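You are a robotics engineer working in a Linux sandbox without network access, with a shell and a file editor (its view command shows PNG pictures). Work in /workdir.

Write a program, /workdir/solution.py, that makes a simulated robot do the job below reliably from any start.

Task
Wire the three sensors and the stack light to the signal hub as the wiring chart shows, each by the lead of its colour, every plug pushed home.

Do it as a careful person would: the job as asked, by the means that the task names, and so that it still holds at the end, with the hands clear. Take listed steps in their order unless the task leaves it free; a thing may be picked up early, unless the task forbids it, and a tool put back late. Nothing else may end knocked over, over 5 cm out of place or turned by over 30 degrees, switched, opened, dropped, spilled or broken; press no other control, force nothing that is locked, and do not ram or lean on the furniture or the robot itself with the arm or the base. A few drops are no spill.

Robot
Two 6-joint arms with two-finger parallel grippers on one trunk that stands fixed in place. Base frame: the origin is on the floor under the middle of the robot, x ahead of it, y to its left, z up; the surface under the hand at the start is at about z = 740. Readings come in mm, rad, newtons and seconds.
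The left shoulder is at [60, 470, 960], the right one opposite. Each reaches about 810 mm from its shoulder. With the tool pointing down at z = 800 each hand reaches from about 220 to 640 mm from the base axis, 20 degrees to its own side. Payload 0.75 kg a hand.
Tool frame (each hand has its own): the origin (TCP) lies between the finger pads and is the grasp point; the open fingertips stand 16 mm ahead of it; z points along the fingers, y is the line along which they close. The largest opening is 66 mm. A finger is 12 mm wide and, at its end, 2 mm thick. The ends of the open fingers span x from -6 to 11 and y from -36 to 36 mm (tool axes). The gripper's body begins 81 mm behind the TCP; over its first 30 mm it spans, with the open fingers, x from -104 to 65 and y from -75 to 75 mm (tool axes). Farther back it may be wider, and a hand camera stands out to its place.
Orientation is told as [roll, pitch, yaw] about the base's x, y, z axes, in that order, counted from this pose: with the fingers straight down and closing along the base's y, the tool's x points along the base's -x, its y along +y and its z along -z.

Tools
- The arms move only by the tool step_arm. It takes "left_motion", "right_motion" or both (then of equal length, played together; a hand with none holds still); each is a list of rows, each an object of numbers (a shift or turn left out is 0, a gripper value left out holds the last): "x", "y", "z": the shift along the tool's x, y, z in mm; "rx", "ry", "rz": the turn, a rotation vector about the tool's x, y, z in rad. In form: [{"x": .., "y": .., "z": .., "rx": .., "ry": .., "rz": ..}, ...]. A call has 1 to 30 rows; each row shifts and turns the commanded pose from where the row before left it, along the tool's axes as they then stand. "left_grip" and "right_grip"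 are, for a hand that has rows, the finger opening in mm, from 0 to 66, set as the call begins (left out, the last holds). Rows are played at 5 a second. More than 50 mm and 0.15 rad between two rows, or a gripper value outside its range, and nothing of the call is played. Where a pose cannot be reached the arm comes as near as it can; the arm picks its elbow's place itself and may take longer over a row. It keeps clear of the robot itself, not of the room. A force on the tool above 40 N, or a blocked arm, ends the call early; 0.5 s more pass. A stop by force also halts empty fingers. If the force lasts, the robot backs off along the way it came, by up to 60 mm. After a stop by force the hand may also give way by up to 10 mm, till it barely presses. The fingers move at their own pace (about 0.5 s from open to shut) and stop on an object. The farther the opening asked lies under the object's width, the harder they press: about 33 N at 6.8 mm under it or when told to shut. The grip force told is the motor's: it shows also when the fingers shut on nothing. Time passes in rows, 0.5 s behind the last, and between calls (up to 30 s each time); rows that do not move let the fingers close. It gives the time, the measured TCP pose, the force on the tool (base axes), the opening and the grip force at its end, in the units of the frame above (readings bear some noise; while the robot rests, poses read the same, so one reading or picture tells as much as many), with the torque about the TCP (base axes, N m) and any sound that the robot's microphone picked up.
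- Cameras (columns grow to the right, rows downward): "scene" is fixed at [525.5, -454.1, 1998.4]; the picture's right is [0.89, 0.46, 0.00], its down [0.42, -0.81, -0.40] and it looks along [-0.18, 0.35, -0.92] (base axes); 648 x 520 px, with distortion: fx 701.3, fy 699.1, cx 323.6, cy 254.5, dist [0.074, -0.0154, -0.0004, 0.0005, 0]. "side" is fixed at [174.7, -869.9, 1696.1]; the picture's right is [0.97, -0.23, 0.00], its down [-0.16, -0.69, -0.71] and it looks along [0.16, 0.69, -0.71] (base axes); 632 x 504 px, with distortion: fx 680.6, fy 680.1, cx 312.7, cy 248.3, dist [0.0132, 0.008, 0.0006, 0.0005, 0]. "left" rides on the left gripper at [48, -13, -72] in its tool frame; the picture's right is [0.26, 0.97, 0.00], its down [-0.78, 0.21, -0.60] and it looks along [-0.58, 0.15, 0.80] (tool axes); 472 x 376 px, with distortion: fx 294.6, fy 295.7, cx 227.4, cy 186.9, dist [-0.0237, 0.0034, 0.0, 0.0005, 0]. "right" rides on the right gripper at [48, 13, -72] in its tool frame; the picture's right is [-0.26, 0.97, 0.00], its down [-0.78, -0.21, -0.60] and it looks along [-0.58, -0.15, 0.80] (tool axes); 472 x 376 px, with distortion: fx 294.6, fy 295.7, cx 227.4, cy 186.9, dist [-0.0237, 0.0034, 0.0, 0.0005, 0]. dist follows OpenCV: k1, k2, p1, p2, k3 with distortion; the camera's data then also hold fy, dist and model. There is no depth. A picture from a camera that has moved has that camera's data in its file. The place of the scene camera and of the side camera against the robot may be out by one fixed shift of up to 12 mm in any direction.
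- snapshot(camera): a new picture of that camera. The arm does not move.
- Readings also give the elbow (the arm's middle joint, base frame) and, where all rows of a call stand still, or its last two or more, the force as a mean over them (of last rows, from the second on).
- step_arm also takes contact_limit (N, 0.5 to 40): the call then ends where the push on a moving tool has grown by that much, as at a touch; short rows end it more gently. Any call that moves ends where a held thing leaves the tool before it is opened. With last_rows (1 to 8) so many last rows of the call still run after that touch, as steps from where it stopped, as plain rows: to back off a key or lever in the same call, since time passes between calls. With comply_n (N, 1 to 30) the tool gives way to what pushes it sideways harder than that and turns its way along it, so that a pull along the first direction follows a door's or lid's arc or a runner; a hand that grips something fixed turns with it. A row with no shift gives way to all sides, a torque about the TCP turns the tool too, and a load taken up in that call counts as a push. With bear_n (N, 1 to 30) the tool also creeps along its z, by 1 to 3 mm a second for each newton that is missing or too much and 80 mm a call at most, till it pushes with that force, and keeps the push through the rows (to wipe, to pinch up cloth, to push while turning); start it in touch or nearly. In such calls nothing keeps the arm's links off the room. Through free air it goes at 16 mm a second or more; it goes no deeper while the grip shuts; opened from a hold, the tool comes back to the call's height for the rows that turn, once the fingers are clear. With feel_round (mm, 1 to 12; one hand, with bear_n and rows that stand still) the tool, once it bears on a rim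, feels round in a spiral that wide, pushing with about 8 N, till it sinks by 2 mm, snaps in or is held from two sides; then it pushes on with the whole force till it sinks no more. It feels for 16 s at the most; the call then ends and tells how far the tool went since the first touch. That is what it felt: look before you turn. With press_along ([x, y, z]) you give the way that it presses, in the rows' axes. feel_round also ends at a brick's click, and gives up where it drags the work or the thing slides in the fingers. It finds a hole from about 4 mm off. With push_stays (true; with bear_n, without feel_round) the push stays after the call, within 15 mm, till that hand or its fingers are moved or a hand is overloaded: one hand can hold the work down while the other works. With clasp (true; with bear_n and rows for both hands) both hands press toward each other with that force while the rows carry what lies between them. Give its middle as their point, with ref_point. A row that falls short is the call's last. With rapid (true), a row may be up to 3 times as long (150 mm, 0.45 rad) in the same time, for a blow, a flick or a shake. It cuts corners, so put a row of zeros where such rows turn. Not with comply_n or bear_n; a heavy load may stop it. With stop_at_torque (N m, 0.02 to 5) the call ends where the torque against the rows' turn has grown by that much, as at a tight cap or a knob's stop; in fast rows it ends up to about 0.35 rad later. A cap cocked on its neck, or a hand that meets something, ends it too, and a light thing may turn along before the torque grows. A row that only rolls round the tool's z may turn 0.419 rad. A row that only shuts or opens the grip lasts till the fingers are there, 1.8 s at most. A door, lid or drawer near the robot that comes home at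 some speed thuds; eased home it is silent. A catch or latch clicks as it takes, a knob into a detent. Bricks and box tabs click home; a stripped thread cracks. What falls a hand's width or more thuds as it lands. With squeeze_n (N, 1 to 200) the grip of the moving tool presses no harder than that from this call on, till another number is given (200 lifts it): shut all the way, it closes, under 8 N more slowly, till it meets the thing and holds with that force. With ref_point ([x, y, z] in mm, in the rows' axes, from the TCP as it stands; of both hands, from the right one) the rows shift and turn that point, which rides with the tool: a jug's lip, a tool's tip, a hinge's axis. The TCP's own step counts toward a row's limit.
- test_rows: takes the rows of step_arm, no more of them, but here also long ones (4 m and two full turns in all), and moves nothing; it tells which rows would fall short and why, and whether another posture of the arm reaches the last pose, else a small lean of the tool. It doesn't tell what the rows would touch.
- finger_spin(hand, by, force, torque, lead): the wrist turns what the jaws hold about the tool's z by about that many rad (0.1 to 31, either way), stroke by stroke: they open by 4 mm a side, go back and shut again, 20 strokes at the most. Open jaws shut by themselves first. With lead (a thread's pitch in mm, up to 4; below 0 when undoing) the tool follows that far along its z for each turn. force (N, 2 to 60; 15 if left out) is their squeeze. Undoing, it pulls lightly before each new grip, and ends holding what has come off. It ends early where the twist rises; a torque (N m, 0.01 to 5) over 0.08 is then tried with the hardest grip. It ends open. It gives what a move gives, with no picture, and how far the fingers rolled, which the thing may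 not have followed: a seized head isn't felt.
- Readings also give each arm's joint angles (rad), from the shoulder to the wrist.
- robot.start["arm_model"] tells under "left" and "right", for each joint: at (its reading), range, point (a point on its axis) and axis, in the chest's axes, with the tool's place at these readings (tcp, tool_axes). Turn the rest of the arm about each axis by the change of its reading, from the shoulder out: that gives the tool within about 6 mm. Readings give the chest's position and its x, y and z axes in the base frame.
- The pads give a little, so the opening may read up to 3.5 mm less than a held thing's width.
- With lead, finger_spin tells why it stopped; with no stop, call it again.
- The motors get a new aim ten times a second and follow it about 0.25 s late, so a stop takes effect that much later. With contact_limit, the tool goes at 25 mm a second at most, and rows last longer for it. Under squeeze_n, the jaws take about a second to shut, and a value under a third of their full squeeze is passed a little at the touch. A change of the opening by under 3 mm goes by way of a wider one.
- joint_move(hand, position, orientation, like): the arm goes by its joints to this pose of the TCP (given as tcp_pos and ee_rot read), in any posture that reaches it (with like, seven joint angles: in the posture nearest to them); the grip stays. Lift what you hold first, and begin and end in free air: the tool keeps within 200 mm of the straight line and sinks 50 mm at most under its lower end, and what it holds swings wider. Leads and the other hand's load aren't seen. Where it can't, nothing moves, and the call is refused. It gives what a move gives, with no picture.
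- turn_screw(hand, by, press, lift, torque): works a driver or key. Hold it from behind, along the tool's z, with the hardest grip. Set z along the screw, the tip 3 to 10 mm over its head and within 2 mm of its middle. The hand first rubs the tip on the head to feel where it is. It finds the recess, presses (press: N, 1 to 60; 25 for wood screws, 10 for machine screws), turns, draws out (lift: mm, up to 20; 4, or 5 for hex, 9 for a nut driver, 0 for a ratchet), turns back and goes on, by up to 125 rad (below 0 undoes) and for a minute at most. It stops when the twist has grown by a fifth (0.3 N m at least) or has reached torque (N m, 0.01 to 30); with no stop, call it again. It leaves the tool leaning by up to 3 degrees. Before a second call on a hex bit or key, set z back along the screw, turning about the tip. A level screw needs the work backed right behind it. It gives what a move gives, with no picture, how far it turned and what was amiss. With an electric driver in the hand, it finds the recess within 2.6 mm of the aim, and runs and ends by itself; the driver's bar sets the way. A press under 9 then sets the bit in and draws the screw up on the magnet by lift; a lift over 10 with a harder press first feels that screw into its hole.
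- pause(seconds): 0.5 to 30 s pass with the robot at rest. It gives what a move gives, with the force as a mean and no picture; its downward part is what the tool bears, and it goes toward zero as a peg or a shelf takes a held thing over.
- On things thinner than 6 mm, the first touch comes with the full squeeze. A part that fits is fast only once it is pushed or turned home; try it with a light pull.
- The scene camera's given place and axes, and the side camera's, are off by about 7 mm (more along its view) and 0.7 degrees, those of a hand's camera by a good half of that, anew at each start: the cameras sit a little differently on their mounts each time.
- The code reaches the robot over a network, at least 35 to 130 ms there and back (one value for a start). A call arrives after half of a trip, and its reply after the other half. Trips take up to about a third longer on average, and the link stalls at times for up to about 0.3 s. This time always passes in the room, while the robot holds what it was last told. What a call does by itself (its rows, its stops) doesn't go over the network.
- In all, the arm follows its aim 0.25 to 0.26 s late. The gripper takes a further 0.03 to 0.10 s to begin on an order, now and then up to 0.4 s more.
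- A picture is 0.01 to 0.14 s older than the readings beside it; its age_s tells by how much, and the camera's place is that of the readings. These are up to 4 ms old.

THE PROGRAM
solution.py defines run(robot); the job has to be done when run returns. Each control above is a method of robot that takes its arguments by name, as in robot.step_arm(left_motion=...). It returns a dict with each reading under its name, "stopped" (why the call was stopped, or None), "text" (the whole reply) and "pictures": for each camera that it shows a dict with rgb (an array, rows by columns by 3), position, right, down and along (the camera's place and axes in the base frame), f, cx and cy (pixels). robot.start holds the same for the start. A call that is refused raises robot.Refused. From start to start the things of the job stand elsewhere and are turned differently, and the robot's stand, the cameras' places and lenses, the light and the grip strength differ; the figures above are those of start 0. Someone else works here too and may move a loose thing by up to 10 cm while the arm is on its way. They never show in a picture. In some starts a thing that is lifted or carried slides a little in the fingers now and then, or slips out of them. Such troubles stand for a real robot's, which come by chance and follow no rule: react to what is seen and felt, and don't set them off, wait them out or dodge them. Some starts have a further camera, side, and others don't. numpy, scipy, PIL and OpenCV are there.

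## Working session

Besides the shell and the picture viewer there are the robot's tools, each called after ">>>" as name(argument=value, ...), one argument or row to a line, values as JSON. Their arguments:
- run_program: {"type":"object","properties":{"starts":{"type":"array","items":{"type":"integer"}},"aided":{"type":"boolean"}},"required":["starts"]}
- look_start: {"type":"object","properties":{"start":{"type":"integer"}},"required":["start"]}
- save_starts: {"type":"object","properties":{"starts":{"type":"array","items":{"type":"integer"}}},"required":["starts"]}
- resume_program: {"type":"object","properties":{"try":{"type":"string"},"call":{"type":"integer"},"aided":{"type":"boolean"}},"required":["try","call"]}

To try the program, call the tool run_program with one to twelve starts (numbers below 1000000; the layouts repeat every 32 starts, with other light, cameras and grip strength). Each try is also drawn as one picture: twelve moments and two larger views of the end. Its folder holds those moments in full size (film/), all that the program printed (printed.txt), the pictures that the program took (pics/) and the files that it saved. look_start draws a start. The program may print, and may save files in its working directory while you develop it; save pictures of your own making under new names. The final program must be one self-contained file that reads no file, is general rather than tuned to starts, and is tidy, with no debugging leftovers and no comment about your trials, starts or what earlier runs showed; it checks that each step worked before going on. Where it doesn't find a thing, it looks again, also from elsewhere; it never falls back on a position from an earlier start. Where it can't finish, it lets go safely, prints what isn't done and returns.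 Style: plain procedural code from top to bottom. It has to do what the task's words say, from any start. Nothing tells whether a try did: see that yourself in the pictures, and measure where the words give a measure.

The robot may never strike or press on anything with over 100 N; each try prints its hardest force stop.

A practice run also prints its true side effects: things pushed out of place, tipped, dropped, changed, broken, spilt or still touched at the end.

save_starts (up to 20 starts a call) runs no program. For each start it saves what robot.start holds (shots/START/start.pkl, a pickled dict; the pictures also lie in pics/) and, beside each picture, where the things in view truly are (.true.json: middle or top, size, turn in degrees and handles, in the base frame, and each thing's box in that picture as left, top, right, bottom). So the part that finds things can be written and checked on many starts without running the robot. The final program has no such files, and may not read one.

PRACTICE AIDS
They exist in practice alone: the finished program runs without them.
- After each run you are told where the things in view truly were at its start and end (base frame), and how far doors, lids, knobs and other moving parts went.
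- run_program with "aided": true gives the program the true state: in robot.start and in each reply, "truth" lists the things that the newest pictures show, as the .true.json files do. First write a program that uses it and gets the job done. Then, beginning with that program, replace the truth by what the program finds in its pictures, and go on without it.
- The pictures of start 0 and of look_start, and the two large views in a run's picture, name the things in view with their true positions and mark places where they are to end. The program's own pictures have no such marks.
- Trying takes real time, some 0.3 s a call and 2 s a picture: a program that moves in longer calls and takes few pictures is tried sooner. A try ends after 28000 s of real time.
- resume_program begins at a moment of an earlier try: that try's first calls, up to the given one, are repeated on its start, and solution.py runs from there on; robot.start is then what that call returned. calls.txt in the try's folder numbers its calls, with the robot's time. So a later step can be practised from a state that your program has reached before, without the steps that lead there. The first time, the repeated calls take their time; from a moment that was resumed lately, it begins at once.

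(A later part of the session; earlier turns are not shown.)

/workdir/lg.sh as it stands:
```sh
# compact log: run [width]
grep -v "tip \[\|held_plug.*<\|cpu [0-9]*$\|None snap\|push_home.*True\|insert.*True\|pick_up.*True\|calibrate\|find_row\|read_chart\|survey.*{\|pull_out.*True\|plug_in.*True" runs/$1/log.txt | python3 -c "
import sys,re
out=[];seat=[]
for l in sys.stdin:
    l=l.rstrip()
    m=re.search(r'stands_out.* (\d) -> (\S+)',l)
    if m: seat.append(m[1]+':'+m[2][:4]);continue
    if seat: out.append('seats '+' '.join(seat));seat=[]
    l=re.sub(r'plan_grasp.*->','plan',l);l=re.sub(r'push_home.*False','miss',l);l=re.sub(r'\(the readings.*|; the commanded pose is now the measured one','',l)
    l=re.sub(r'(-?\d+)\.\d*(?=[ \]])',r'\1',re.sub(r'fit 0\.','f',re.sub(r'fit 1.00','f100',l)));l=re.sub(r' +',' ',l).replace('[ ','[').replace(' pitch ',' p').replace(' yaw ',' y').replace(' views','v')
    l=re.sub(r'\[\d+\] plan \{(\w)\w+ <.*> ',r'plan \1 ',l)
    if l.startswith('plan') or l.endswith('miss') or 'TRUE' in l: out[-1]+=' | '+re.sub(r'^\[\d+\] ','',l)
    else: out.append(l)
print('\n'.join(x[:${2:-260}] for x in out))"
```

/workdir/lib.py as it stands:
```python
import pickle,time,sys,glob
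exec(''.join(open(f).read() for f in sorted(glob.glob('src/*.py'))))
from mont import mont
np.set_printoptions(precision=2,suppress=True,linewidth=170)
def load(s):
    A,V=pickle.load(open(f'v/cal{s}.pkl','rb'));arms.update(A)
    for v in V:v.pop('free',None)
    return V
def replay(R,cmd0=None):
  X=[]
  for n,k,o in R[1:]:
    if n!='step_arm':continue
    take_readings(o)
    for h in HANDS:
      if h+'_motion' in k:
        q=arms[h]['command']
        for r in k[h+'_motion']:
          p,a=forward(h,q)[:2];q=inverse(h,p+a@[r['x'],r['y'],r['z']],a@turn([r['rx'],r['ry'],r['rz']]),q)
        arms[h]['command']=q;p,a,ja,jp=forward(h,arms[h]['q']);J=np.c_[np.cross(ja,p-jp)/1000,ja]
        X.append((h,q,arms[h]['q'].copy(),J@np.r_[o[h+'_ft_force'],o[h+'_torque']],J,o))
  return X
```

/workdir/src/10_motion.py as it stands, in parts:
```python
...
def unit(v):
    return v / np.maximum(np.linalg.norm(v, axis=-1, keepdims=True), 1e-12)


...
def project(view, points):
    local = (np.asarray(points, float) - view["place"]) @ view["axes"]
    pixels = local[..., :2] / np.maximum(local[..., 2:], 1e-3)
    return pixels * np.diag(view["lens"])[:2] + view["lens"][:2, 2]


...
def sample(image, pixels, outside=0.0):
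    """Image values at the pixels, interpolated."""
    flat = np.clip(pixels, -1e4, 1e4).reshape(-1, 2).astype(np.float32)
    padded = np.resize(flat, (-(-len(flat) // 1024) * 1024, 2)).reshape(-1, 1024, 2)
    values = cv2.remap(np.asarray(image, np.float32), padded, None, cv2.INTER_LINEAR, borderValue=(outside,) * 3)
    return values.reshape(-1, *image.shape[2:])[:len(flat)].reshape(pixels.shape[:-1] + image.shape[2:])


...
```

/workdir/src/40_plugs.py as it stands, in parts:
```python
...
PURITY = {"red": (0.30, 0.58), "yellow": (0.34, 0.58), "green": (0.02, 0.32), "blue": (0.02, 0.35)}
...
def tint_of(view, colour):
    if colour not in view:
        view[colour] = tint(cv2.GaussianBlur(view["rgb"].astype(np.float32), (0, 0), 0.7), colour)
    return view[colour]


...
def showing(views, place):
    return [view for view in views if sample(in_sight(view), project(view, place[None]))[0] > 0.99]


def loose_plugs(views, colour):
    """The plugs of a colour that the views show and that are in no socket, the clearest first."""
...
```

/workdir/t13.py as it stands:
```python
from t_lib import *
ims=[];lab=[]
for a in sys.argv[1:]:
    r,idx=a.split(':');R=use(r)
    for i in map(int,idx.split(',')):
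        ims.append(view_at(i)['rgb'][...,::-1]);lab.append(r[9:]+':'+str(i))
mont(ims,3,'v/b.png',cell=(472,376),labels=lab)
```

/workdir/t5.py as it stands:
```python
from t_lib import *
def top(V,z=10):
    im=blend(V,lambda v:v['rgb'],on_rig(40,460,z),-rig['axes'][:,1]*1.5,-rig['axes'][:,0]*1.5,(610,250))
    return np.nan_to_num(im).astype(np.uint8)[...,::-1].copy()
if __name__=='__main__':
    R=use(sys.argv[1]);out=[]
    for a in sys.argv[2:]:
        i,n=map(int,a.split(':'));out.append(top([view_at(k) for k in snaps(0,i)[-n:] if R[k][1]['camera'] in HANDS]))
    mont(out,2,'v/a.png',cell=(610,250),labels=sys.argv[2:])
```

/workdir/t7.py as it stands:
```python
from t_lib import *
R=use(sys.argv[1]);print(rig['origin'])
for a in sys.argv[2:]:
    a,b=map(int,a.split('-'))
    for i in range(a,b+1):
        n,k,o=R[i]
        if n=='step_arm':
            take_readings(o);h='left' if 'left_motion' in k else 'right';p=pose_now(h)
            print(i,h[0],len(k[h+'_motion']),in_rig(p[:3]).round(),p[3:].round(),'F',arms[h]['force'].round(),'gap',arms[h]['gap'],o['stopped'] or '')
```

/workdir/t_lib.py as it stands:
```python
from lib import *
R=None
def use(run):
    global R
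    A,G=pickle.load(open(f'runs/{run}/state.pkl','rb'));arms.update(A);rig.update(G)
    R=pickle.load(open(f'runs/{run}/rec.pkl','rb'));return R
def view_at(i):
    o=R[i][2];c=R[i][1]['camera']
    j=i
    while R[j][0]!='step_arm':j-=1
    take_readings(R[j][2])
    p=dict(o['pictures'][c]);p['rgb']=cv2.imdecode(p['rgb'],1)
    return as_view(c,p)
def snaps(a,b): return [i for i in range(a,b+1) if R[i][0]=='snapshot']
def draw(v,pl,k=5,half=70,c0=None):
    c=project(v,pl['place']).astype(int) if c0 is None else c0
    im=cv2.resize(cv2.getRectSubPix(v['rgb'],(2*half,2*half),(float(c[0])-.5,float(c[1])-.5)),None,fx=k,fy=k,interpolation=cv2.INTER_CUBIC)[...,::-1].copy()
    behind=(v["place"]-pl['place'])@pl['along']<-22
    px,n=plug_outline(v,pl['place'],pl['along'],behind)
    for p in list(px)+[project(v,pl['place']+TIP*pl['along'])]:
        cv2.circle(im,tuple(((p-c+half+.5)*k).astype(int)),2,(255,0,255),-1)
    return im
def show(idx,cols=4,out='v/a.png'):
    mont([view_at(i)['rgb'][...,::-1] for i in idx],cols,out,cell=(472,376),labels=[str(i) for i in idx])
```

```bash
cd /workdir && for r in 1015 1081 1147 1237; do echo == $r; sh lg.sh 019_start$r 190; done
```

```text
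== 1015
[101] search red 2 right -> [[<[-107 -277 7] y148 p0 f97>, <[-140 -332 7] y148 p0 f96>], 6v] | plan r y148 tilt 8 r0 cost 1.8} | miss
[124] insert right red 6 -> False
[127] put_down right 6 -> None
[139] search red 2 right -> [[<[-118 -168 7] y17 p1 f100>, <[-87 -142 7] y0 p-0 f100>], 6v] | plan r y0 tilt 14 r0 cost 0.8}
[179] search green 2 left -> [[<[-97 283 7 ] y155 p-1 f98>, <[-123 226 6] y155 p-1 f96>], 6v] | plan l y-204 tilt 13 r-10 cost 5.0}
[220] search yellow 2 left -> [[<[-163 108 6] y-164 p1 f100>, <[-177 168 6] y-163 p-1 f88>], 6v] | plan l y-164 tilt 16 r0 cost 0.0}
[260] search blue 2 right -> [[<[-161 -90 7] y-142 p0 f98>, <[-200 -42 7] y-143 p-0 f97>], 6v] | plan r y217 tilt 14 r0 cost 0.0} | miss
[348] search blue 1 right -> [[], 24v]
[348] plan None
[358] !! None pop
[377] replug 7 -> None
[389] search blue 1 right -> [[<[-107 -174 7] y16 p2 f97>], 6v] | plan r y15 tilt 31 r0 cost 6.4}
[426] search yellow 1 left -> [[<[-219 152 8] y-161 p-5 f100>], 6v] | plan l y-160 tilt 9 r0 cost 0.0}
[464] search green 1 left -> [[<[-42 140 7] y24 p-0 f100>], 6v] | plan l y24 tilt 29 r0 cost 5.8}
[473] travel left [375 121 797 -0 27 0 ] -> False
[473] insert left green 2 -> False
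[473] travel left [324 121 764 -0 27 0 ] -> False
[473] travel left [304 121 764 -0 27 0 ] -> False
[473] travel left [284 121 764 -0 27 0 ] -> False
[473] travel left [324 161 764 -0 27 0 ] -> False
[473] travel left [304 161 764 -0 27 0 ] -> False
[473] travel left [284 161 764 -0 27 0 ] -> False
[473] travel left [324 201 764 -0 27 0 ] -> False
[473] travel left [304 201 764 -0 27 0 ] -> False
[473] travel left [284 201 764 -0 27 0 ] -> False
[473] travel left [324 241 764 -0 27 0 ] -> False
[473] travel left [304 241 764 -0 27 0 ] -> False
[473] travel left [284 241 764 -0 27 0 ] -> False
[473] travel left [324 281 764 -0 27 0 ] -> False
[473] travel left [304 281 764 -0 27 0 ] -> False
[473] travel left [284 281 764 -0 27 0 ] -> False
[473] travel left [324 321 764 -0 27 0 ] -> False
[473] travel left [304 321 764 -0 27 0 ] -> False
[473] travel left [284 321 764 -0 27 0 ] -> False
[473] travel left [324 361 764 -0 27 0 ] -> False
[473] travel left [304 361 764 -0 27 0 ] -> False
[473] travel left [284 361 764 -0 27 0 ] -> False
[473] travel left [324 561 764 -0 27 0 ] -> False
[473] travel left [324 601 764 -0 27 0 ] -> False
[473] travel left [304 601 764 -0 27 0 ] -> False
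[473] travel left [284 601 764 -0 27 0 ] -> False
[475] put_down left 2 -> None
[487] search green 1 left -> [[<[-36 142 7] y18 p-0 f100>], 6v] | plan l y17 tilt 29 r-18 cost 21.9}
[496] travel left [376 121 801 -0 27 0 ] -> False
[496] insert left green 2 -> False
[496] travel left [325 121 768 -0 27 0 ] -> False
[496] travel left [305 121 768 -0 27 0 ] -> False
[496] travel left [285 121 768 -0 27 0 ] -> False
[496] travel left [325 161 768 -0 27 0 ] -> False
[496] travel left [305 161 768 -0 27 0 ] -> False
[496] travel left [285 161 768 -0 27 0 ] -> False
[496] travel left [325 201 768 -0 27 0 ] -> False
[496] travel left [305 201 768 -0 27 0 ] -> False
[496] travel left [285 201 768 -0 27 0 ] -> False
[496] travel left [325 241 768 -0 27 0 ] -> False
[496] travel left [305 241 768 -0 27 0 ] -> False
[496] travel left [285 241 768 -0 27 0 ] -> False
[496] travel left [325 281 768 -0 27 0 ] -> False
[496] travel left [305 281 768 -0 27 0 ] -> False
[496] travel left [285 281 768 -0 27 0 ] -> False
[496] travel left [325 321 768 -0 27 0 ] -> False
[496] travel left [305 321 768 -0 27 0 ] -> False
[496] travel left [285 321 768 -0 27 0 ] -> False
[496] travel left [325 361 768 -0 27 0 ] -> False
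[496] travel left [305 361 768 -0 27 0 ] -> False
[496] travel left [285 361 768 -0 27 0 ] -> False
[496] travel left [325 561 768 -0 27 0 ] -> False
[496] travel left [325 601 768 -0 27 0 ] -> False
[496] travel left [305 601 768 -0 27 0 ] -> False
[496] travel left [285 601 768 -0 27 0 ] -> False
[498] put_down left 2 -> None
[510] search green 1 left -> [[<[-33 137 7] y14 p3 f100>], 6v] | plan l y13 tilt 17 r18 cost 21.9}
[584] search red 1 right -> [[], 24v]
[584] plan None
[594] !! None pop
[614] replug 6 -> None
[626] search red 1 right -> [[<[-62 -184 11] y33 p-11 f92>], 6v] | plan r y32 tilt 11 r0 cost 1.8}
[635] travel right [382 -27 796 -0 20 0 ] -> False
[635] insert right red 5 -> False
[635] travel right [331 -27 763 -0 20 0 ] -> False
[635] travel right [311 -27 763 -0 20 0 ] -> False
[635] travel right [291 -27 763 -0 20 0 ] -> False
[635] travel right [331 -67 763 -0 20 0 ] -> False
[635] travel right [311 -67 763 -0 20 0 ] -> False
[635] travel right [291 -67 763 -0 20 0 ] -> False
[635] travel right [331 -107 763 -0 20 0 ] -> False
[635] travel right [311 -107 763 -0 20 0 ] -> False
[635] travel right [291 -107 763 -0 20 0 ] -> False
[635] travel right [331 -147 763 -0 20 0 ] -> False
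[635] travel right [311 -147 763 -0 20 0 ] -> False
[635] travel right [291 -147 763 -0 20 0 ] -> False
[635] travel right [331 -187 763 -0 20 0 ] -> False
[635] travel right [311 -187 763 -0 20 0 ] -> False
[635] travel right [291 -187 763 -0 20 0 ] -> False
[635] travel right [331 -227 763 -0 20 0 ] -> False
[635] travel right [311 -227 763 -0 20 0 ] -> False
[635] travel right [291 -227 763 -0 20 0 ] -> False
[635] travel right [331 -267 763 -0 20 0 ] -> False
[635] travel right [311 -267 763 -0 20 0 ] -> False
[635] travel right [291 -267 763 -0 20 0 ] -> False
[637] put_down right 5 -> None
[649] search red 1 right -> [[<[-60 -189 12 ] y30 p-12 f99>], 6v] | plan r y29 tilt 9 r0 cost 10.2}
[658] travel right [384 -27 795 -0 19 0 ] -> False
[658] insert right red 5 -> False
[658] travel right [333 -27 762 -0 19 0 ] -> False
[658] travel right [313 -27 762 -0 19 0 ] -> False
[658] travel right [293 -27 762 -0 19 0 ] -> False
[658] travel right [333 -67 762 -0 19 0 ] -> False
[658] travel right [313 -67 762 -0 19 0 ] -> False
[658] travel right [293 -67 762 -0 19 0 ] -> False
[658] travel right [333 -107 762 -0 19 0 ] -> False
[658] travel right [313 -107 762 -0 19 0 ] -> False
[658] travel right [293 -107 762 -0 19 0 ] -> False
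[658] travel right [333 -147 762 -0 19 0 ] -> False
[658] travel right [313 -147 762 -0 19 0 ] -> False
[658] travel right [293 -147 762 -0 19 0 ] -> False
[658] travel right [333 -187 762 -0 19 0 ] -> False
[658] travel right [313 -187 762 -0 19 0 ] -> False
[658] travel right [293 -187 762 -0 19 0 ] -> False
[658] travel right [333 -227 762 -0 19 0 ] -> False
[658] travel right [313 -227 762 -0 19 0 ] -> False
[658] travel right [293 -227 762 -0 19 0 ] -> False
[658] travel right [333 -267 762 -0 19 0 ] -> False
[658] travel right [313 -267 762 -0 19 0 ] -> False
[658] travel right [293 -267 762 -0 19 0 ] -> False
[660] put_down right 5 -> None
[672] search red 1 right -> [[<[-58 -191 11] y28 p-13 f100>], 6v] | plan r y20 tilt 9 r0 cost 17.4}
seats 1:0.45 0:-0.2 3:-0.3 2:-0.8 7:0.34 4:0.56 6:0.56 5:0.11
[724] rss 365 cpu 104.428366084
== 1081
[101] search red 2 right -> [[<[-82 -253 8] y172 p1 f96>, <[-90 -317 8] y172 p0 f94>], 6v] | plan r y171 tilt 15 r0 cost 4.1}
[141] search green 2 left -> [[<[-145 253 7 ] y151 p-1 f100>, <[-175 197 7] y151 p-2 f99>], 6v] | plan l y-202 tilt 6 r0 cost 4.1}
[153] insert left green 1 -> False
[156] put_down left 1 -> None
[168] search green 2 left -> [[<[-95 328 6] y32 p1 f100>, <[-63 98 6] y-37 p1 f92>], 6v] | plan l y-36 tilt 16 r0 cost 2.1}
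[206] search yellow 2 left -> [[<[-145 103 6] y147 p0 f99>, <[-178 48 7] y149 p0 f99>], 6v] | plan l y-211 tilt 15 r0 cost 0.0}
[247] search blue 2 right -> [[<[-147 -104 7] y-156 p1 f98>, <[-136 -122 8 ] y-171 p0 f97>], 6v] | plan r y175 tilt 8 r0 cost 19.1} | miss
[298] search blue 1 right -> [[<[-94 -105 8] y64 p-2 f100>], 6v] | plan r y64 tilt 12 r0 cost 0.0}
[336] search yellow 1 left -> [[<[-185 118 8] y-147 p-0 f100>], 6v] | plan l y-146 tilt 14 r0 cost 0.0}
[373] search green 1 left -> [[<[-235 356 7] y103 p0 f100>], 6v]
[373] plan None
[381] !! None pop
[401] replug 1 -> None
[413] search green 1 left -> [[<[-60 162 7] y-19 p0 f87>], 6v] | plan l y-11 tilt 15 r0 cost 8.0}
[423] held_plug left green -> None
[423] insert left green 2 -> False
[426] put_down left 2 -> None
[438] search green 1 left -> [[<[-32 85 8] y-17 p0 f100>], 6v] | plan l y-17 tilt 15 r0 cost 1.9}
[476] search red 1 right -> [[<[-110 -243 8 ] y-47 p1 f99>], 6v] | plan r y-46 tilt 15 r0 cost 0.0}
seats 0:-0.8 3:0.11 1:1.82 2:-0.3 6:-0.8 7:0.19 4:-1.2 5:-1.4
[537] !! None pop
[554] replug 1 -> None
seats 0:-1.0 3:-0.7 2:-1.0 1:-0.0 6:-0.4 7:-0.0 4:-0.9 5:-0.9
[580] rss 368 cpu 96.167026649
== 1147
[101] search red 2 right -> [[<[-159 -156 9] y-155 p0 f100>, <[-133 -214 9] y-155 p2 f100>], 6v] | plan r y205 tilt 15 r0 cost 0.0}
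[143] search green 2 left -> [[<[-138 347 7] y-169 p-0 f98>, <[-126 285 7] y-168 p0 f97>], 6v] | plan l y-168 tilt 15 r0 cost 0.0}
[182] search yellow 2 left -> [[<[-158 44 7] y149 p1 f100>, <[-124 99 7] y149 p1 f98>], 6v] | plan l y-211 tilt 15 r0 cost 0.0}
[224] search blue 2 right -> [[<[-90 -42 8] y149 p-0 f99>, <[-130 -97 9] y154 p1 f94>], 6v] | plan r y149 tilt 7 r0 cost 1.8}
[263] search blue 1 right -> [[<[-62 -147 14] y13 p-17 f93>], 6v] | plan r y13 tilt 12 r-18 cost 14.7} | miss | miss
[321] search yellow 1 left -> [[<[-95 109 7] y-48 p0 f100>], 6v] | plan l y-47 tilt 15 r0 cost 0.0}
[357] search green 1 left -> [[<[-145 295 8 ] y89 p-1 f100>], 6v] | plan l y89 tilt 14 r10 cost 5.0}
[434] search red 1 right -> [[], 24v]
[434] plan None
[443] !! None pop
[462] replug 6 -> None
[474] search red 1 right -> [[<[-95 -147 9] y5 p-0 f99>], 6v] | plan r y4 tilt 7 r-18 cost 10.8}
seats 1:-0.2 0:-0.4 3:-0.9 2:-1.1 7:0.61 4:0.01 6:0.13 5:-0.4
[526] rss 497 cpu 88.418205663
== 1237
[101] search red 2 right -> [[<[-82 -177 8] y180 p1 f96>, <[-82 -241 9] y180 p1 f95>], 6v] | plan r y179 tilt 1 r0 cost 28.8}
[112] insert right red 6 -> False
[115] put_down right 6 -> None
[127] search red 2 right -> [[<[14 -356 13] y-0 p-17 f100>, <[-105 -145 8 ] y97 p0 f99>], 6v] | plan r y97 tilt 15 r0 cost 1.7}
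[167] search green 2 left -> [[<[-160 304 7] y-141 p1 f97>, <[-120 254 7] y-141 p1 f97>], 6v] | plan l y-140 tilt 16 r0 cost 0.0}
[206] search yellow 2 left -> [[<[-156 40 7] y-162 p2 f100>, <[-175 101 8] y-162 p3 f99>], 6v] | plan l y-162 tilt 17 r0 cost 0.0}
[246] search blue 2 right -> [[<[-206 -143 8] y157 p1 f98>, <[-162 -90 7] y153 p-0 f96>], 6v] | plan r y153 tilt 14 r0 cost 3.0}
[285] search blue 1 right -> [[<[-216 -98 7] y84 p-1 f100>], 6v] | plan r y84 tilt 13 r0 cost 0.0}
[324] search yellow 1 left -> [[<[-148 109 17] y-4 p-20 f100>], 6v] | plan l y-4 tilt -4 r0 cost 0.0} | miss
[372] search green 1 left -> [[<[-50 212 7] y48 p-0 f100>], 6v] | plan l y40 tilt 29 r0 cost 6.1}
[381] travel left [427 77 796 0 28 0 ] -> False
[381] insert left green 2 -> False
[381] travel left [376 76 763 0 28 0 ] -> False
[381] travel left [356 76 763 0 28 0 ] -> False
[381] travel left [336 76 763 0 28 0 ] -> False
[381] travel left [376 116 763 0 28 0 ] -> False
[381] travel left [356 116 763 0 28 0 ] -> False
[381] travel left [336 116 763 0 28 0 ] -> False
[381] travel left [376 156 763 0 28 0 ] -> False
[381] travel left [356 156 763 0 28 0 ] -> False
[381] travel left [336 156 763 0 28 0 ] -> False
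[381] travel left [376 196 763 0 28 0 ] -> False
[381] travel left [356 196 763 0 28 0 ] -> False
[381] travel left [336 196 763 0 28 0 ] -> False
[381] travel left [375 236 763 0 28 0 ] -> False
[381] travel left [355 236 763 0 28 0 ] -> False
[381] travel left [335 236 763 0 28 0 ] -> False
[381] travel left [375 276 763 0 28 0 ] -> False
[381] travel left [355 276 763 0 28 0 ] -> False
[381] travel left [335 276 763 0 28 0 ] -> False
[381] travel left [375 316 763 0 28 0 ] -> False
[381] travel left [355 316 763 0 28 0 ] -> False
[381] travel left [335 316 763 0 28 0 ] -> False
[381] travel left [375 356 763 0 28 0 ] -> False
[381] travel left [355 356 763 0 28 0 ] -> False
[381] travel left [335 356 763 0 28 0 ] -> False
[381] travel left [353 556 763 0 28 0 ] -> False
[383] put_down left 2 -> None
[395] search green 1 left -> [[<[-40 212 7 ] y45 p-1 f100>], 6v] | plan l y45 tilt 14 r-18 cost 13.4}
[404] travel left [432 77 800 0 11 0 ] -> False
[404] insert left green 2 -> False
[404] travel left [381 76 767 0 11 0 ] -> False
[404] travel left [361 76 767 0 11 0 ] -> False
[404] travel left [341 76 767 0 11 0 ] -> False
[404] travel left [381 116 767 0 11 0 ] -> False
[404] travel left [361 116 767 0 11 0 ] -> False
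[404] travel left [341 116 767 0 11 0 ] -> False
[404] travel left [381 156 767 0 11 0 ] -> False
[404] travel left [361 156 767 0 11 0 ] -> False
[404] travel left [341 156 767 0 11 0 ] -> False
[404] travel left [380 196 767 0 11 0 ] -> False
[404] travel left [360 196 767 0 11 0 ] -> False
[404] travel left [340 196 767 0 11 0 ] -> False
[404] travel left [380 236 767 0 11 0 ] -> False
[404] travel left [360 236 767 0 11 0 ] -> False
[404] travel left [340 236 767 0 11 0 ] -> False
[404] travel left [380 276 767 0 11 0 ] -> False
[404] travel left [360 276 767 0 11 0 ] -> False
[404] travel left [340 276 767 0 11 0 ] -> False
[404] travel left [380 316 767 0 11 0 ] -> False
[404] travel left [360 316 767 0 11 0 ] -> False
[404] travel left [340 316 767 0 11 0 ] -> False
[404] travel left [379 356 767 0 11 0 ] -> False
[404] travel left [359 356 767 0 11 0 ] -> False
[404] travel left [339 356 767 0 11 0 ] -> False
[404] travel left [379 396 767 0 11 0 ] -> False
[404] travel left [359 396 767 0 11 0 ] -> False
[404] travel left [379 436 767 0 11 0 ] -> False
[404] travel left [379 476 767 0 11 0 ] -> False
[404] travel left [378 516 767 0 11 0 ] -> False
[404] travel left [358 516 767 0 11 0 ] -> False
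[404] travel left [378 556 767 0 11 0 ] -> False
[404] travel left [358 556 767 0 11 0 ] -> False
[406] put_down left 2 -> None
[418] search green 1 left -> [[<[-28 198 6] y37 p-1 f99>], 6v]
[418] plan None
[427] !! None pop | miss
[456] replug 1 -> None
[468] search green 1 left -> [[<[-112 217 12] y-35 p-15 f100>], 6v] | plan l y-34 tilt 0 r0 cost 3.0}
[478] insert left green 2 -> False
[481] put_down left 2 -> None
[493] search green 1 left -> [[<[-103 59 9] y-34 p-2 f90>], 6v] | plan l y-33 tilt 13 r-10 cost 34.6}
[502] close_on green {left <[-103 59 9] y-34 p-2 f90> y-33 tilt 13 r-10 cost 34.6} -> False
[502] pick_up green {left <[-103 59 9] y-34 p-2 f90> y-33 tilt 13 r-10 cost 34.6} -> False
[514] search green 1 left -> [[<[-104 -49 7] y-91 p-8 f86>], 6v] | plan l y-91 tilt 14 r0 cost 4.8}
[516] close_on green {left <[-104 -49 7] y-91 p-8 f86> y-91 tilt 14 r0 cost 4.8} -> False
[516] pick_up green {left <[-104 -49 7] y-91 p-8 f86> y-91 tilt 14 r0 cost 4.8} -> False
[516] plug_in green 2 -> False
[529] search red 1 right -> [[<[-127 -321 13] y-43 p-18 f100>], 6v] | plan r y-43 tilt -2 r0 cost 0.0}
seats 0:0.31 3:-0.5 1:0.39 6:0.04 7:-0.4 4:-0.1 5:-0.7
[594] search green 1 left -> [[<[-138 -64 6] y-106 p-3 f79>], 6v] | plan l y-105 tilt 11 r0 cost 0.0}
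[604] !! stopped in row 30 (left hand): the force on the tool passed its limit at 40 N 
[604] travel left [436 77 795 0 8 0 ] -> False
[604] insert left green 2 -> False
[605] !! stopped in row 5 (left hand): the force on the tool passed its limit at 40 N 
[605] travel left [385 76 763 0 8 0 ] -> False
[606] !! stopped in row 4 (left hand): the force on the tool passed its limit at 40 N 
[606] travel left [365 76 763 0 8 0 ] -> False
[607] !! stopped in row 4 (left hand): the force on the tool passed its limit at 44 N 
[607] travel left [345 76 763 0 8 0 ] -> False
[608] !! None pop
[610] put_down left 2 -> None
[622] search green 1 left -> [[<[-105 122 12] y-9 p-15 f90>], 6v] | plan l y-8 tilt 7 r0 cost 2.5}
seats 0:0.60 3:-1.0 1:0.38 2:-0.3 6:0.08 5:-0.6
[696] search blue 2 right -> [[<[-131 -12 7] y-109 p0 f98>, <[-105 -121 9] y-19 p-3 f95>], 6v] | plan r y-95 tilt 8 r0 cost 6.4}
[738] search blue 1 right -> [[<[-192 45 7] y-166 p0 f97>], 6v] | plan r y193 tilt 15 r-10 cost 5.0}
seats 0:0.57 3:-0.3 1:0.59 2:-0.0 6:0.25 5:-0.2 7:-0.2 4:-0.6
[793] rss 368 cpu 125.484426844
```

```bash
cd /workdir && python3 t7.py 019_start1237 474-481 494-503 600-610; python3 t5.py 019_start1237 372:6 468:6 493:6 514:6 594:6 622:6
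```

```text
[507.19   2.29 739.75]
474 l 5 [-111.  216.   20.] [-35.  -1.   0.] F [-4.  4.  3.] gap 11.3 
475 l 3 [-112.  217.   43.] [-35.  -1.   0.] F [ 0.  0. -5.] gap 11.3 
477 l 21 [-84.  71.  59.] [ 1. -3.  0.] F [ 1. -0.  2.] gap 11.4 
479 l 15 [-132.   73.   28.] [  0. -10.  -0.] F [2. 0. 3.] gap 6.5 
480 l 3 [-133.   74.   25.] [  0. -10.  -0.] F [-3.  3.  1.] gap 26.6 
481 l 5 [-129.   75.   55.] [ -0. -10.   0.] F [-0.  0. -4.] gap 26.6 
494 l 12 [-115.   86.  101.] [-33.  14. -10.] F [ 1. -0.  2.] gap 25.9 
496 l 8 [-112.   73.   45.] [-36.  13. -10.] F [-5.  5.  3.] gap 25.9 
498 l 5 [-107.   64.   24.] [-37.  14. -10.] F [-6.  7.  9.] gap 25.9 
499 l 3 [-106.   63.   25.] [-37.  14. -10.] F [-0.  2. -2.] gap 26.2 
500 l 5 [-106.   62.   28.] [-37.  14. -10.] F [ 0. -0. -0.] gap 3.3 
501 l 3 [-106.   62.   28.] [-37.  14. -10.] F [ 1. -1. -2.] gap 26.1 
502 l 5 [-110.   71.   58.] [-37.  14. -10.] F [ 5. -7. -4.] gap 26.1 
503 l 14 [-229.  301.  242.] [ 0. -7. -1.] F [ 6. -5. -0.] gap 66.2 
600 l 3 [-137.  -62.   18.] [-107.   12.    0.] F [ 10. -12.   0.] gap 25.4 
601 l 5 [-138.  -63.   19.] [-107.   12.    0.] F [-3.  7. -0.] gap 13.6 
602 l 3 [-140.  -59.   32.] [-107.   11.   -1.] F [ 1. -2. -5.] gap 13.6 
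604 l 30 [-105.   13.  116.] [-28.  10.  -3.] F [ 1. -4. -6.] gap 13.6 stopped in row 30 (left hand): the force on the tool passed its limit at 40 N (the readings are from after the stop); the commanded pose is now the measured one
605 l 17 [-109.   15.  116.] [-22.  12.  -4.] F [ 1. -5. -6.] gap 13.6 stopped in row 5 (left hand): the force on the tool passed its limit at 40 N (the readings are from after the stop); the commanded pose is now the measured one
606 l 16 [-111.   15.  115.] [-20.  12.  -4.] F [ 2. -2. -6.] gap 13.5 stopped in row 4 (left hand): the force on the tool passed its limit at 40 N (the readings are from after the stop); the commanded pose is now the measured one
607 l 15 [-109.   33.  114.] [-15.  13.  -3.] F [ 8. -3. -8.] gap 13.5 stopped in row 4 (left hand): the force on the tool passed its limit at 44 N (the readings are from after the stop); the commanded pose is now the measured one
608 l 14 [-131.  116.   28.] [1. 7. 0.] F [-0. -1.  4.] gap 13.6 
609 l 3 [-132.  116.   27.] [1. 7. 0.] F [ 1. -0.  3.] gap 25.7 
610 l 5 [-147.  115.   60.] [1. 6. 1.] F [ 5. -5. -3.] gap 25.7 
```

View /workdir/v/a.png

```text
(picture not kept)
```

```bash
cd /workdir && python3 - <<'E'
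import pickle
R=pickle.load(open('/workdir/runs/019_start1237/rec.pkl','rb'))
print([i for i in range(465,625) if R[i][0]=='snapshot'])
E
grep -n "^\[4[67][0-9]\]\|^\[60[0-4]\]" runs/019_start1237/log.txt | cut -c1-160 | grep -v "plan_grasp\|search"; python3 t13.py 019_start1237:475,478,497,515,598,603
```

```text
[466, 468, 470, 472, 476, 478, 483, 485, 487, 489, 491, 493, 495, 497, 504, 506, 508, 510, 512, 514, 516, 519, 521, 523, 525, 527, 529, 531, 533, 537, 539, 542, 558, 560, 562, 564, 566, 568, 571, 573, 575, 577, 579, 581, 584, 586, 588, 590, 592, 594, 596, 598, 603, 612, 614, 616, 618, 620, 622, 624]
262:[476] held_plug  left green -> <[-15.8   0.6  13.6] pitch -2.8>
263:[476] pick_up  green {left <[-112.6  217.1   12.1] yaw -35 pitch -15 fit 1.00> yaw -34 tilt 0 r0 cost 3.0} -> True
264:[478] held_plug  left green -> <[-13.4   0.3  12.8] pitch -18.2>
265:[478] insert  left green 2 -> False
307:[603] held_plug  left green -> <[ 0.7 -0.2 11.4] pitch 8.0>
308:[603] pick_up  green {left <[-138.3  -64.2    6.9] yaw -106 pitch -3 fit 0.79> yaw -105 tilt 11 r0 cost 0.0} -> True
309:[604]    !! stopped in row 30 (left hand): the force on the tool passed its limit at 40 N (the readings are from after the stop); the commanded pose is now 
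310:[604] travel  left [436.7  77.  795.9   0.4   8.    0. ] -> False
311:[604] insert  left green 2 -> FalseTraceback (most recent call last):
  File "/workdir/t13.py", line 6, in <module>
    ims.append(view_at(i)['rgb'][...,::-1]);lab.append(r[9:]+':'+str(i))
               ~~~~~~~^^^
  File "/workdir/t_lib.py", line 8, in view_at
    o=R[i][2];c=R[i][1]['camera']
                ~~~~~~~^^^^^^^^^^
KeyError: 'camera'
```

```bash
cd /workdir && python3 t13.py 019_start1237:472,476,478,497,598,603; python3 t7.py 019_start1237 469-474; python3 - <<'E'
import pickle
R=pickle.load(open('/workdir/runs/019_start1237/rec.pkl','rb'))
for i in (604,605,607,608): print(i,R[i][2].get('heard'),R[i][2]['stopped'])
E
```

```text
[507.19   2.29 739.75]
469 l 10 [-111.  216.  104.] [-35.  -0.  -0.] F [ 1. -0.  3.] gap 25.5 
471 l 8 [-112.  216.   48.] [-35.  -0.  -0.] F [1. 0. 2.] gap 25.5 
473 l 5 [-112.  216.   20.] [-35.  -1.   0.] F [-5.  3.  3.] gap 25.5 
474 l 5 [-111.  216.   20.] [-35.  -1.   0.] F [-4.  4.  3.] gap 11.3 
604 None stopped in row 30 (left hand): the force on the tool passed its limit at 40 N (the readings are from after the stop); the commanded pose is now the measured one
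605 None stopped in row 5 (left hand): the force on the tool passed its limit at 40 N (the readings are from after the stop); the commanded pose is now the measured one
607 pop stopped in row 4 (left hand): the force on the tool passed its limit at 44 N (the readings are from after the stop); the commanded pose is now the measured one
608 pop None
```

View /workdir/v/b.png

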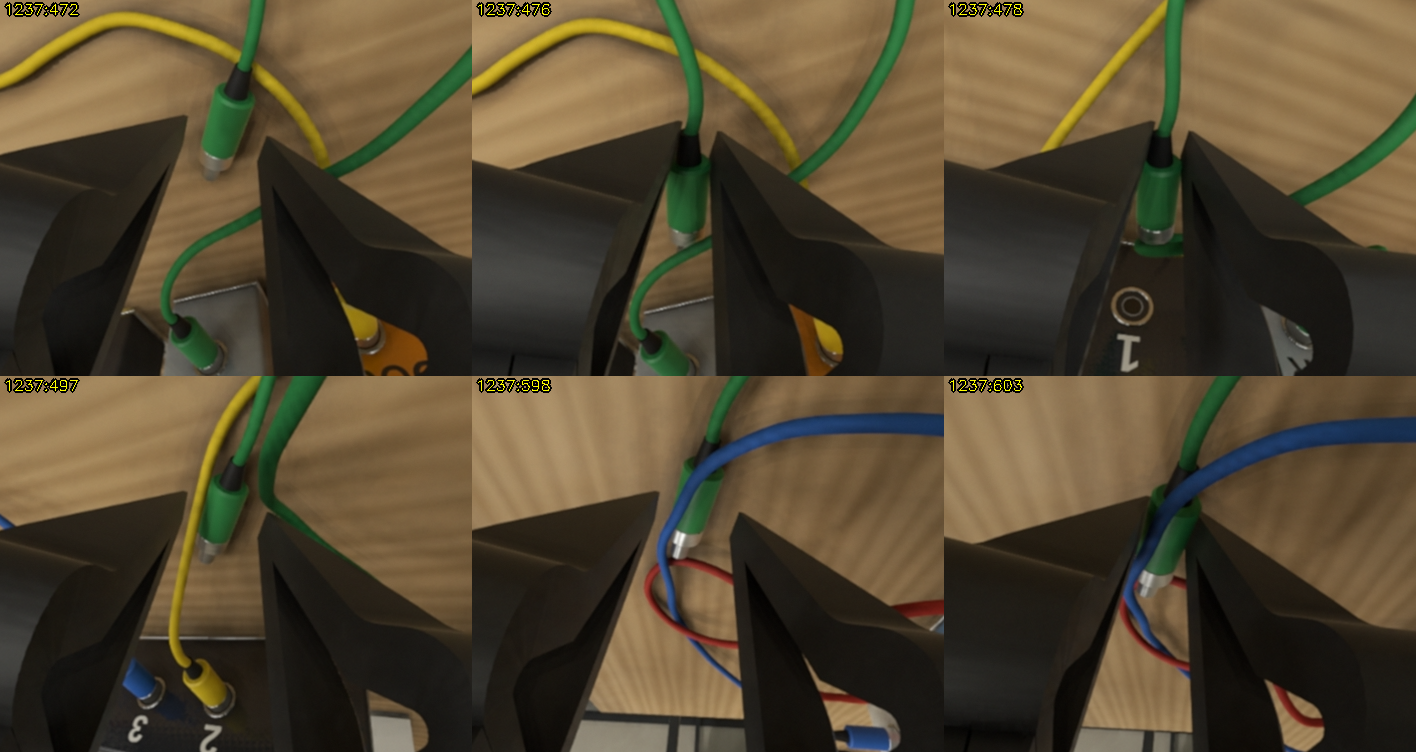

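```bash
cd /workdir && cat > t16.py <<'E'
from t_lib import *
import re
R=use('019_start1237')
V=[view_at(i) for i in snaps(583,594)]
pl=loose_plugs(V,'green')[0];print(len(showing(V,pl['place'])))
def across(view,colour,plug):
    side=unit(np.cross(plug['along'],view['place']-plug['place']))
    pts=plug['place']+np.arange(-12,20,1.5)[:,None,None]*plug['along']+np.array([-4,0,4])[:,None]*side
    px=project(view,pts)
    return max(sample(tint_of(view,o),px).sum() for o in PURITY if o!=colour)
for r in sorted(glob.glob('runs/017*')+glob.glob('runs/018*')+glob.glob('runs/019*')):
    R=use(r[5:]);o=[];L=open(r+'/log.txt').read().split('\n')
    for a,b in zip(L,L[1:]):
        if 'pick_up' in b and b.endswith('True'):
            m=re.match(r'\[(\d+)\] held_plug +(\w+) (\w+) -> <\[ *(\S+) +(\S+) +(\S+?) *\] pitch (\S+)>',a)
            i=int(m[1]);v=view_at(i);p,x=v['tool'];t=np.radians(float(m[7]))
            pl={'place':p+x@np.array([float(m[k]) for k in (4,5,6)]),'along':x@[-np.cos(t),0,np.sin(t)]}
            c=across(v,m[3],pl)
            o.append('%.0f/%.1f'%(float(m[4]),v['gap'])+(' !%d:%.1f'%(i,c) if c>0.3 else ''))
    print(r[5:],' '.join(o))
E
python3 t16.py
```

```text
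1
017_start107 -0/13.5 -2/13.7 0/13.1 0/13.4 0/13.5 -1/13.5 -1/13.5 -0/13.7
017_start172 0/13.8 -1/13.7 -0/13.6 0/13.8 -1/13.6 -1/13.6 -4/13.7 -1/13.8
017_start237 -1/13.6 2/13.9 -0/13.4 -0/13.7 1/13.5 1/13.7 -1/13.3 1/13.6
017_start302 -1/14.0 -0/14.0 2/13.9 0/13.7 1/13.6 1/13.6 -2/13.8 -2/13.7
017_start367 1/13.7 4/13.5 2/13.7 3/13.6 -3/13.6 2/13.9 -1/13.6 1/13.6
017_start41 -0/13.5 -0/13.7 1/13.4 1/13.6 0/13.6 0/13.6 1/13.5 -5/13.7 !369:0.6 6/13.7
017_start432 -1/13.5 2/13.6 2/13.2 -1/13.5 0/13.7 1/13.4 1/13.4 2/13.3 1/13.7
017_start497 0/13.4 -4/13.8 -0/14.0 0/13.6 0/13.8 1/13.6 1/13.5 -1/13.7 -2/13.6
018_start528 -2/13.7 0/13.4 -0/13.6 -1/14.0 0/13.7 -0/13.2 -0/13.5 -2/13.5 -1/13.5
018_start562 1/13.5 -0/13.5 2/13.2 0/13.4 0/13.6 0/13.4 2/13.3 -2/13.7 -2/13.6
018_start595 1/13.3 0/13.4 1/13.4 -0/13.7 1/13.3 1/13.4 1/13.6 -0/13.4
018_start628 -2/13.5 -1/13.2 -2/13.4 -5/13.1 -2/13.5 -0/13.4 !311:8.9 -1/13.5 -1/13.8
018_start661 1/13.9 1/13.7 2/13.8 2/13.7 2/13.8 2/13.9 1/13.6 1/13.5
018_start694 -3/13.9 0/13.7 -1/13.8 -1/13.7 -1/13.5 0/13.8 -1/13.9 -2/13.9
018_start733 2/13.3 3/13.6 1/13.8 3/13.8 -2/13.7 0/13.8 1/13.5 0/13.7 1/13.6
018_start766 1/13.6 -1/13.8 1/13.6 -1/13.6 -0/13.7 -1/13.4 -1/13.7 -1/13.1
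019_start1015 2/14.0 -0/13.6 1/13.8 -1/13.8 -1/13.6 -3/13.4 0/13.7 -4/13.5 -2/13.6 0/13.8 0/13.6 1/13.7 -4/13.7
019_start1048 1/13.6 2/13.5 1/13.7 1/13.7 2/13.4 1/13.3 -0/13.7 0/13.4
019_start1081 2/13.7 0/13.7 1/13.7 2/13.6 -3/13.7 1/13.6 1/14.0 1/13.4 2/13.7 -0/13.6
019_start1114 2/13.6 0/13.7 0/13.7 0/13.7 2/13.8 1/13.7 0/13.5 6/13.7
019_start1147 1/13.6 2/13.6 2/13.6 1/13.5 -0/13.3 -1/13.4 3/13.7 1/13.2
019_start1180 -1/13.5 2/13.9 -1/13.8 -2/13.6 -1/13.6 2/13.7 -1/13.6 -0/13.4 -4/13.6
019_start1215 0/13.7 -2/13.7 0/13.8 0/13.7 3/13.8 -0/13.5 0/13.6 0/13.6
019_start1237 1/13.8 0/13.8 1/13.6 1/13.8 6/13.6 2/13.7 0/13.6 -3/13.8 -2/13.6 -16/11.3 -1/13.4 1/13.6 !603:21.7 -0/13.8 0/13.5 1/13.7
```

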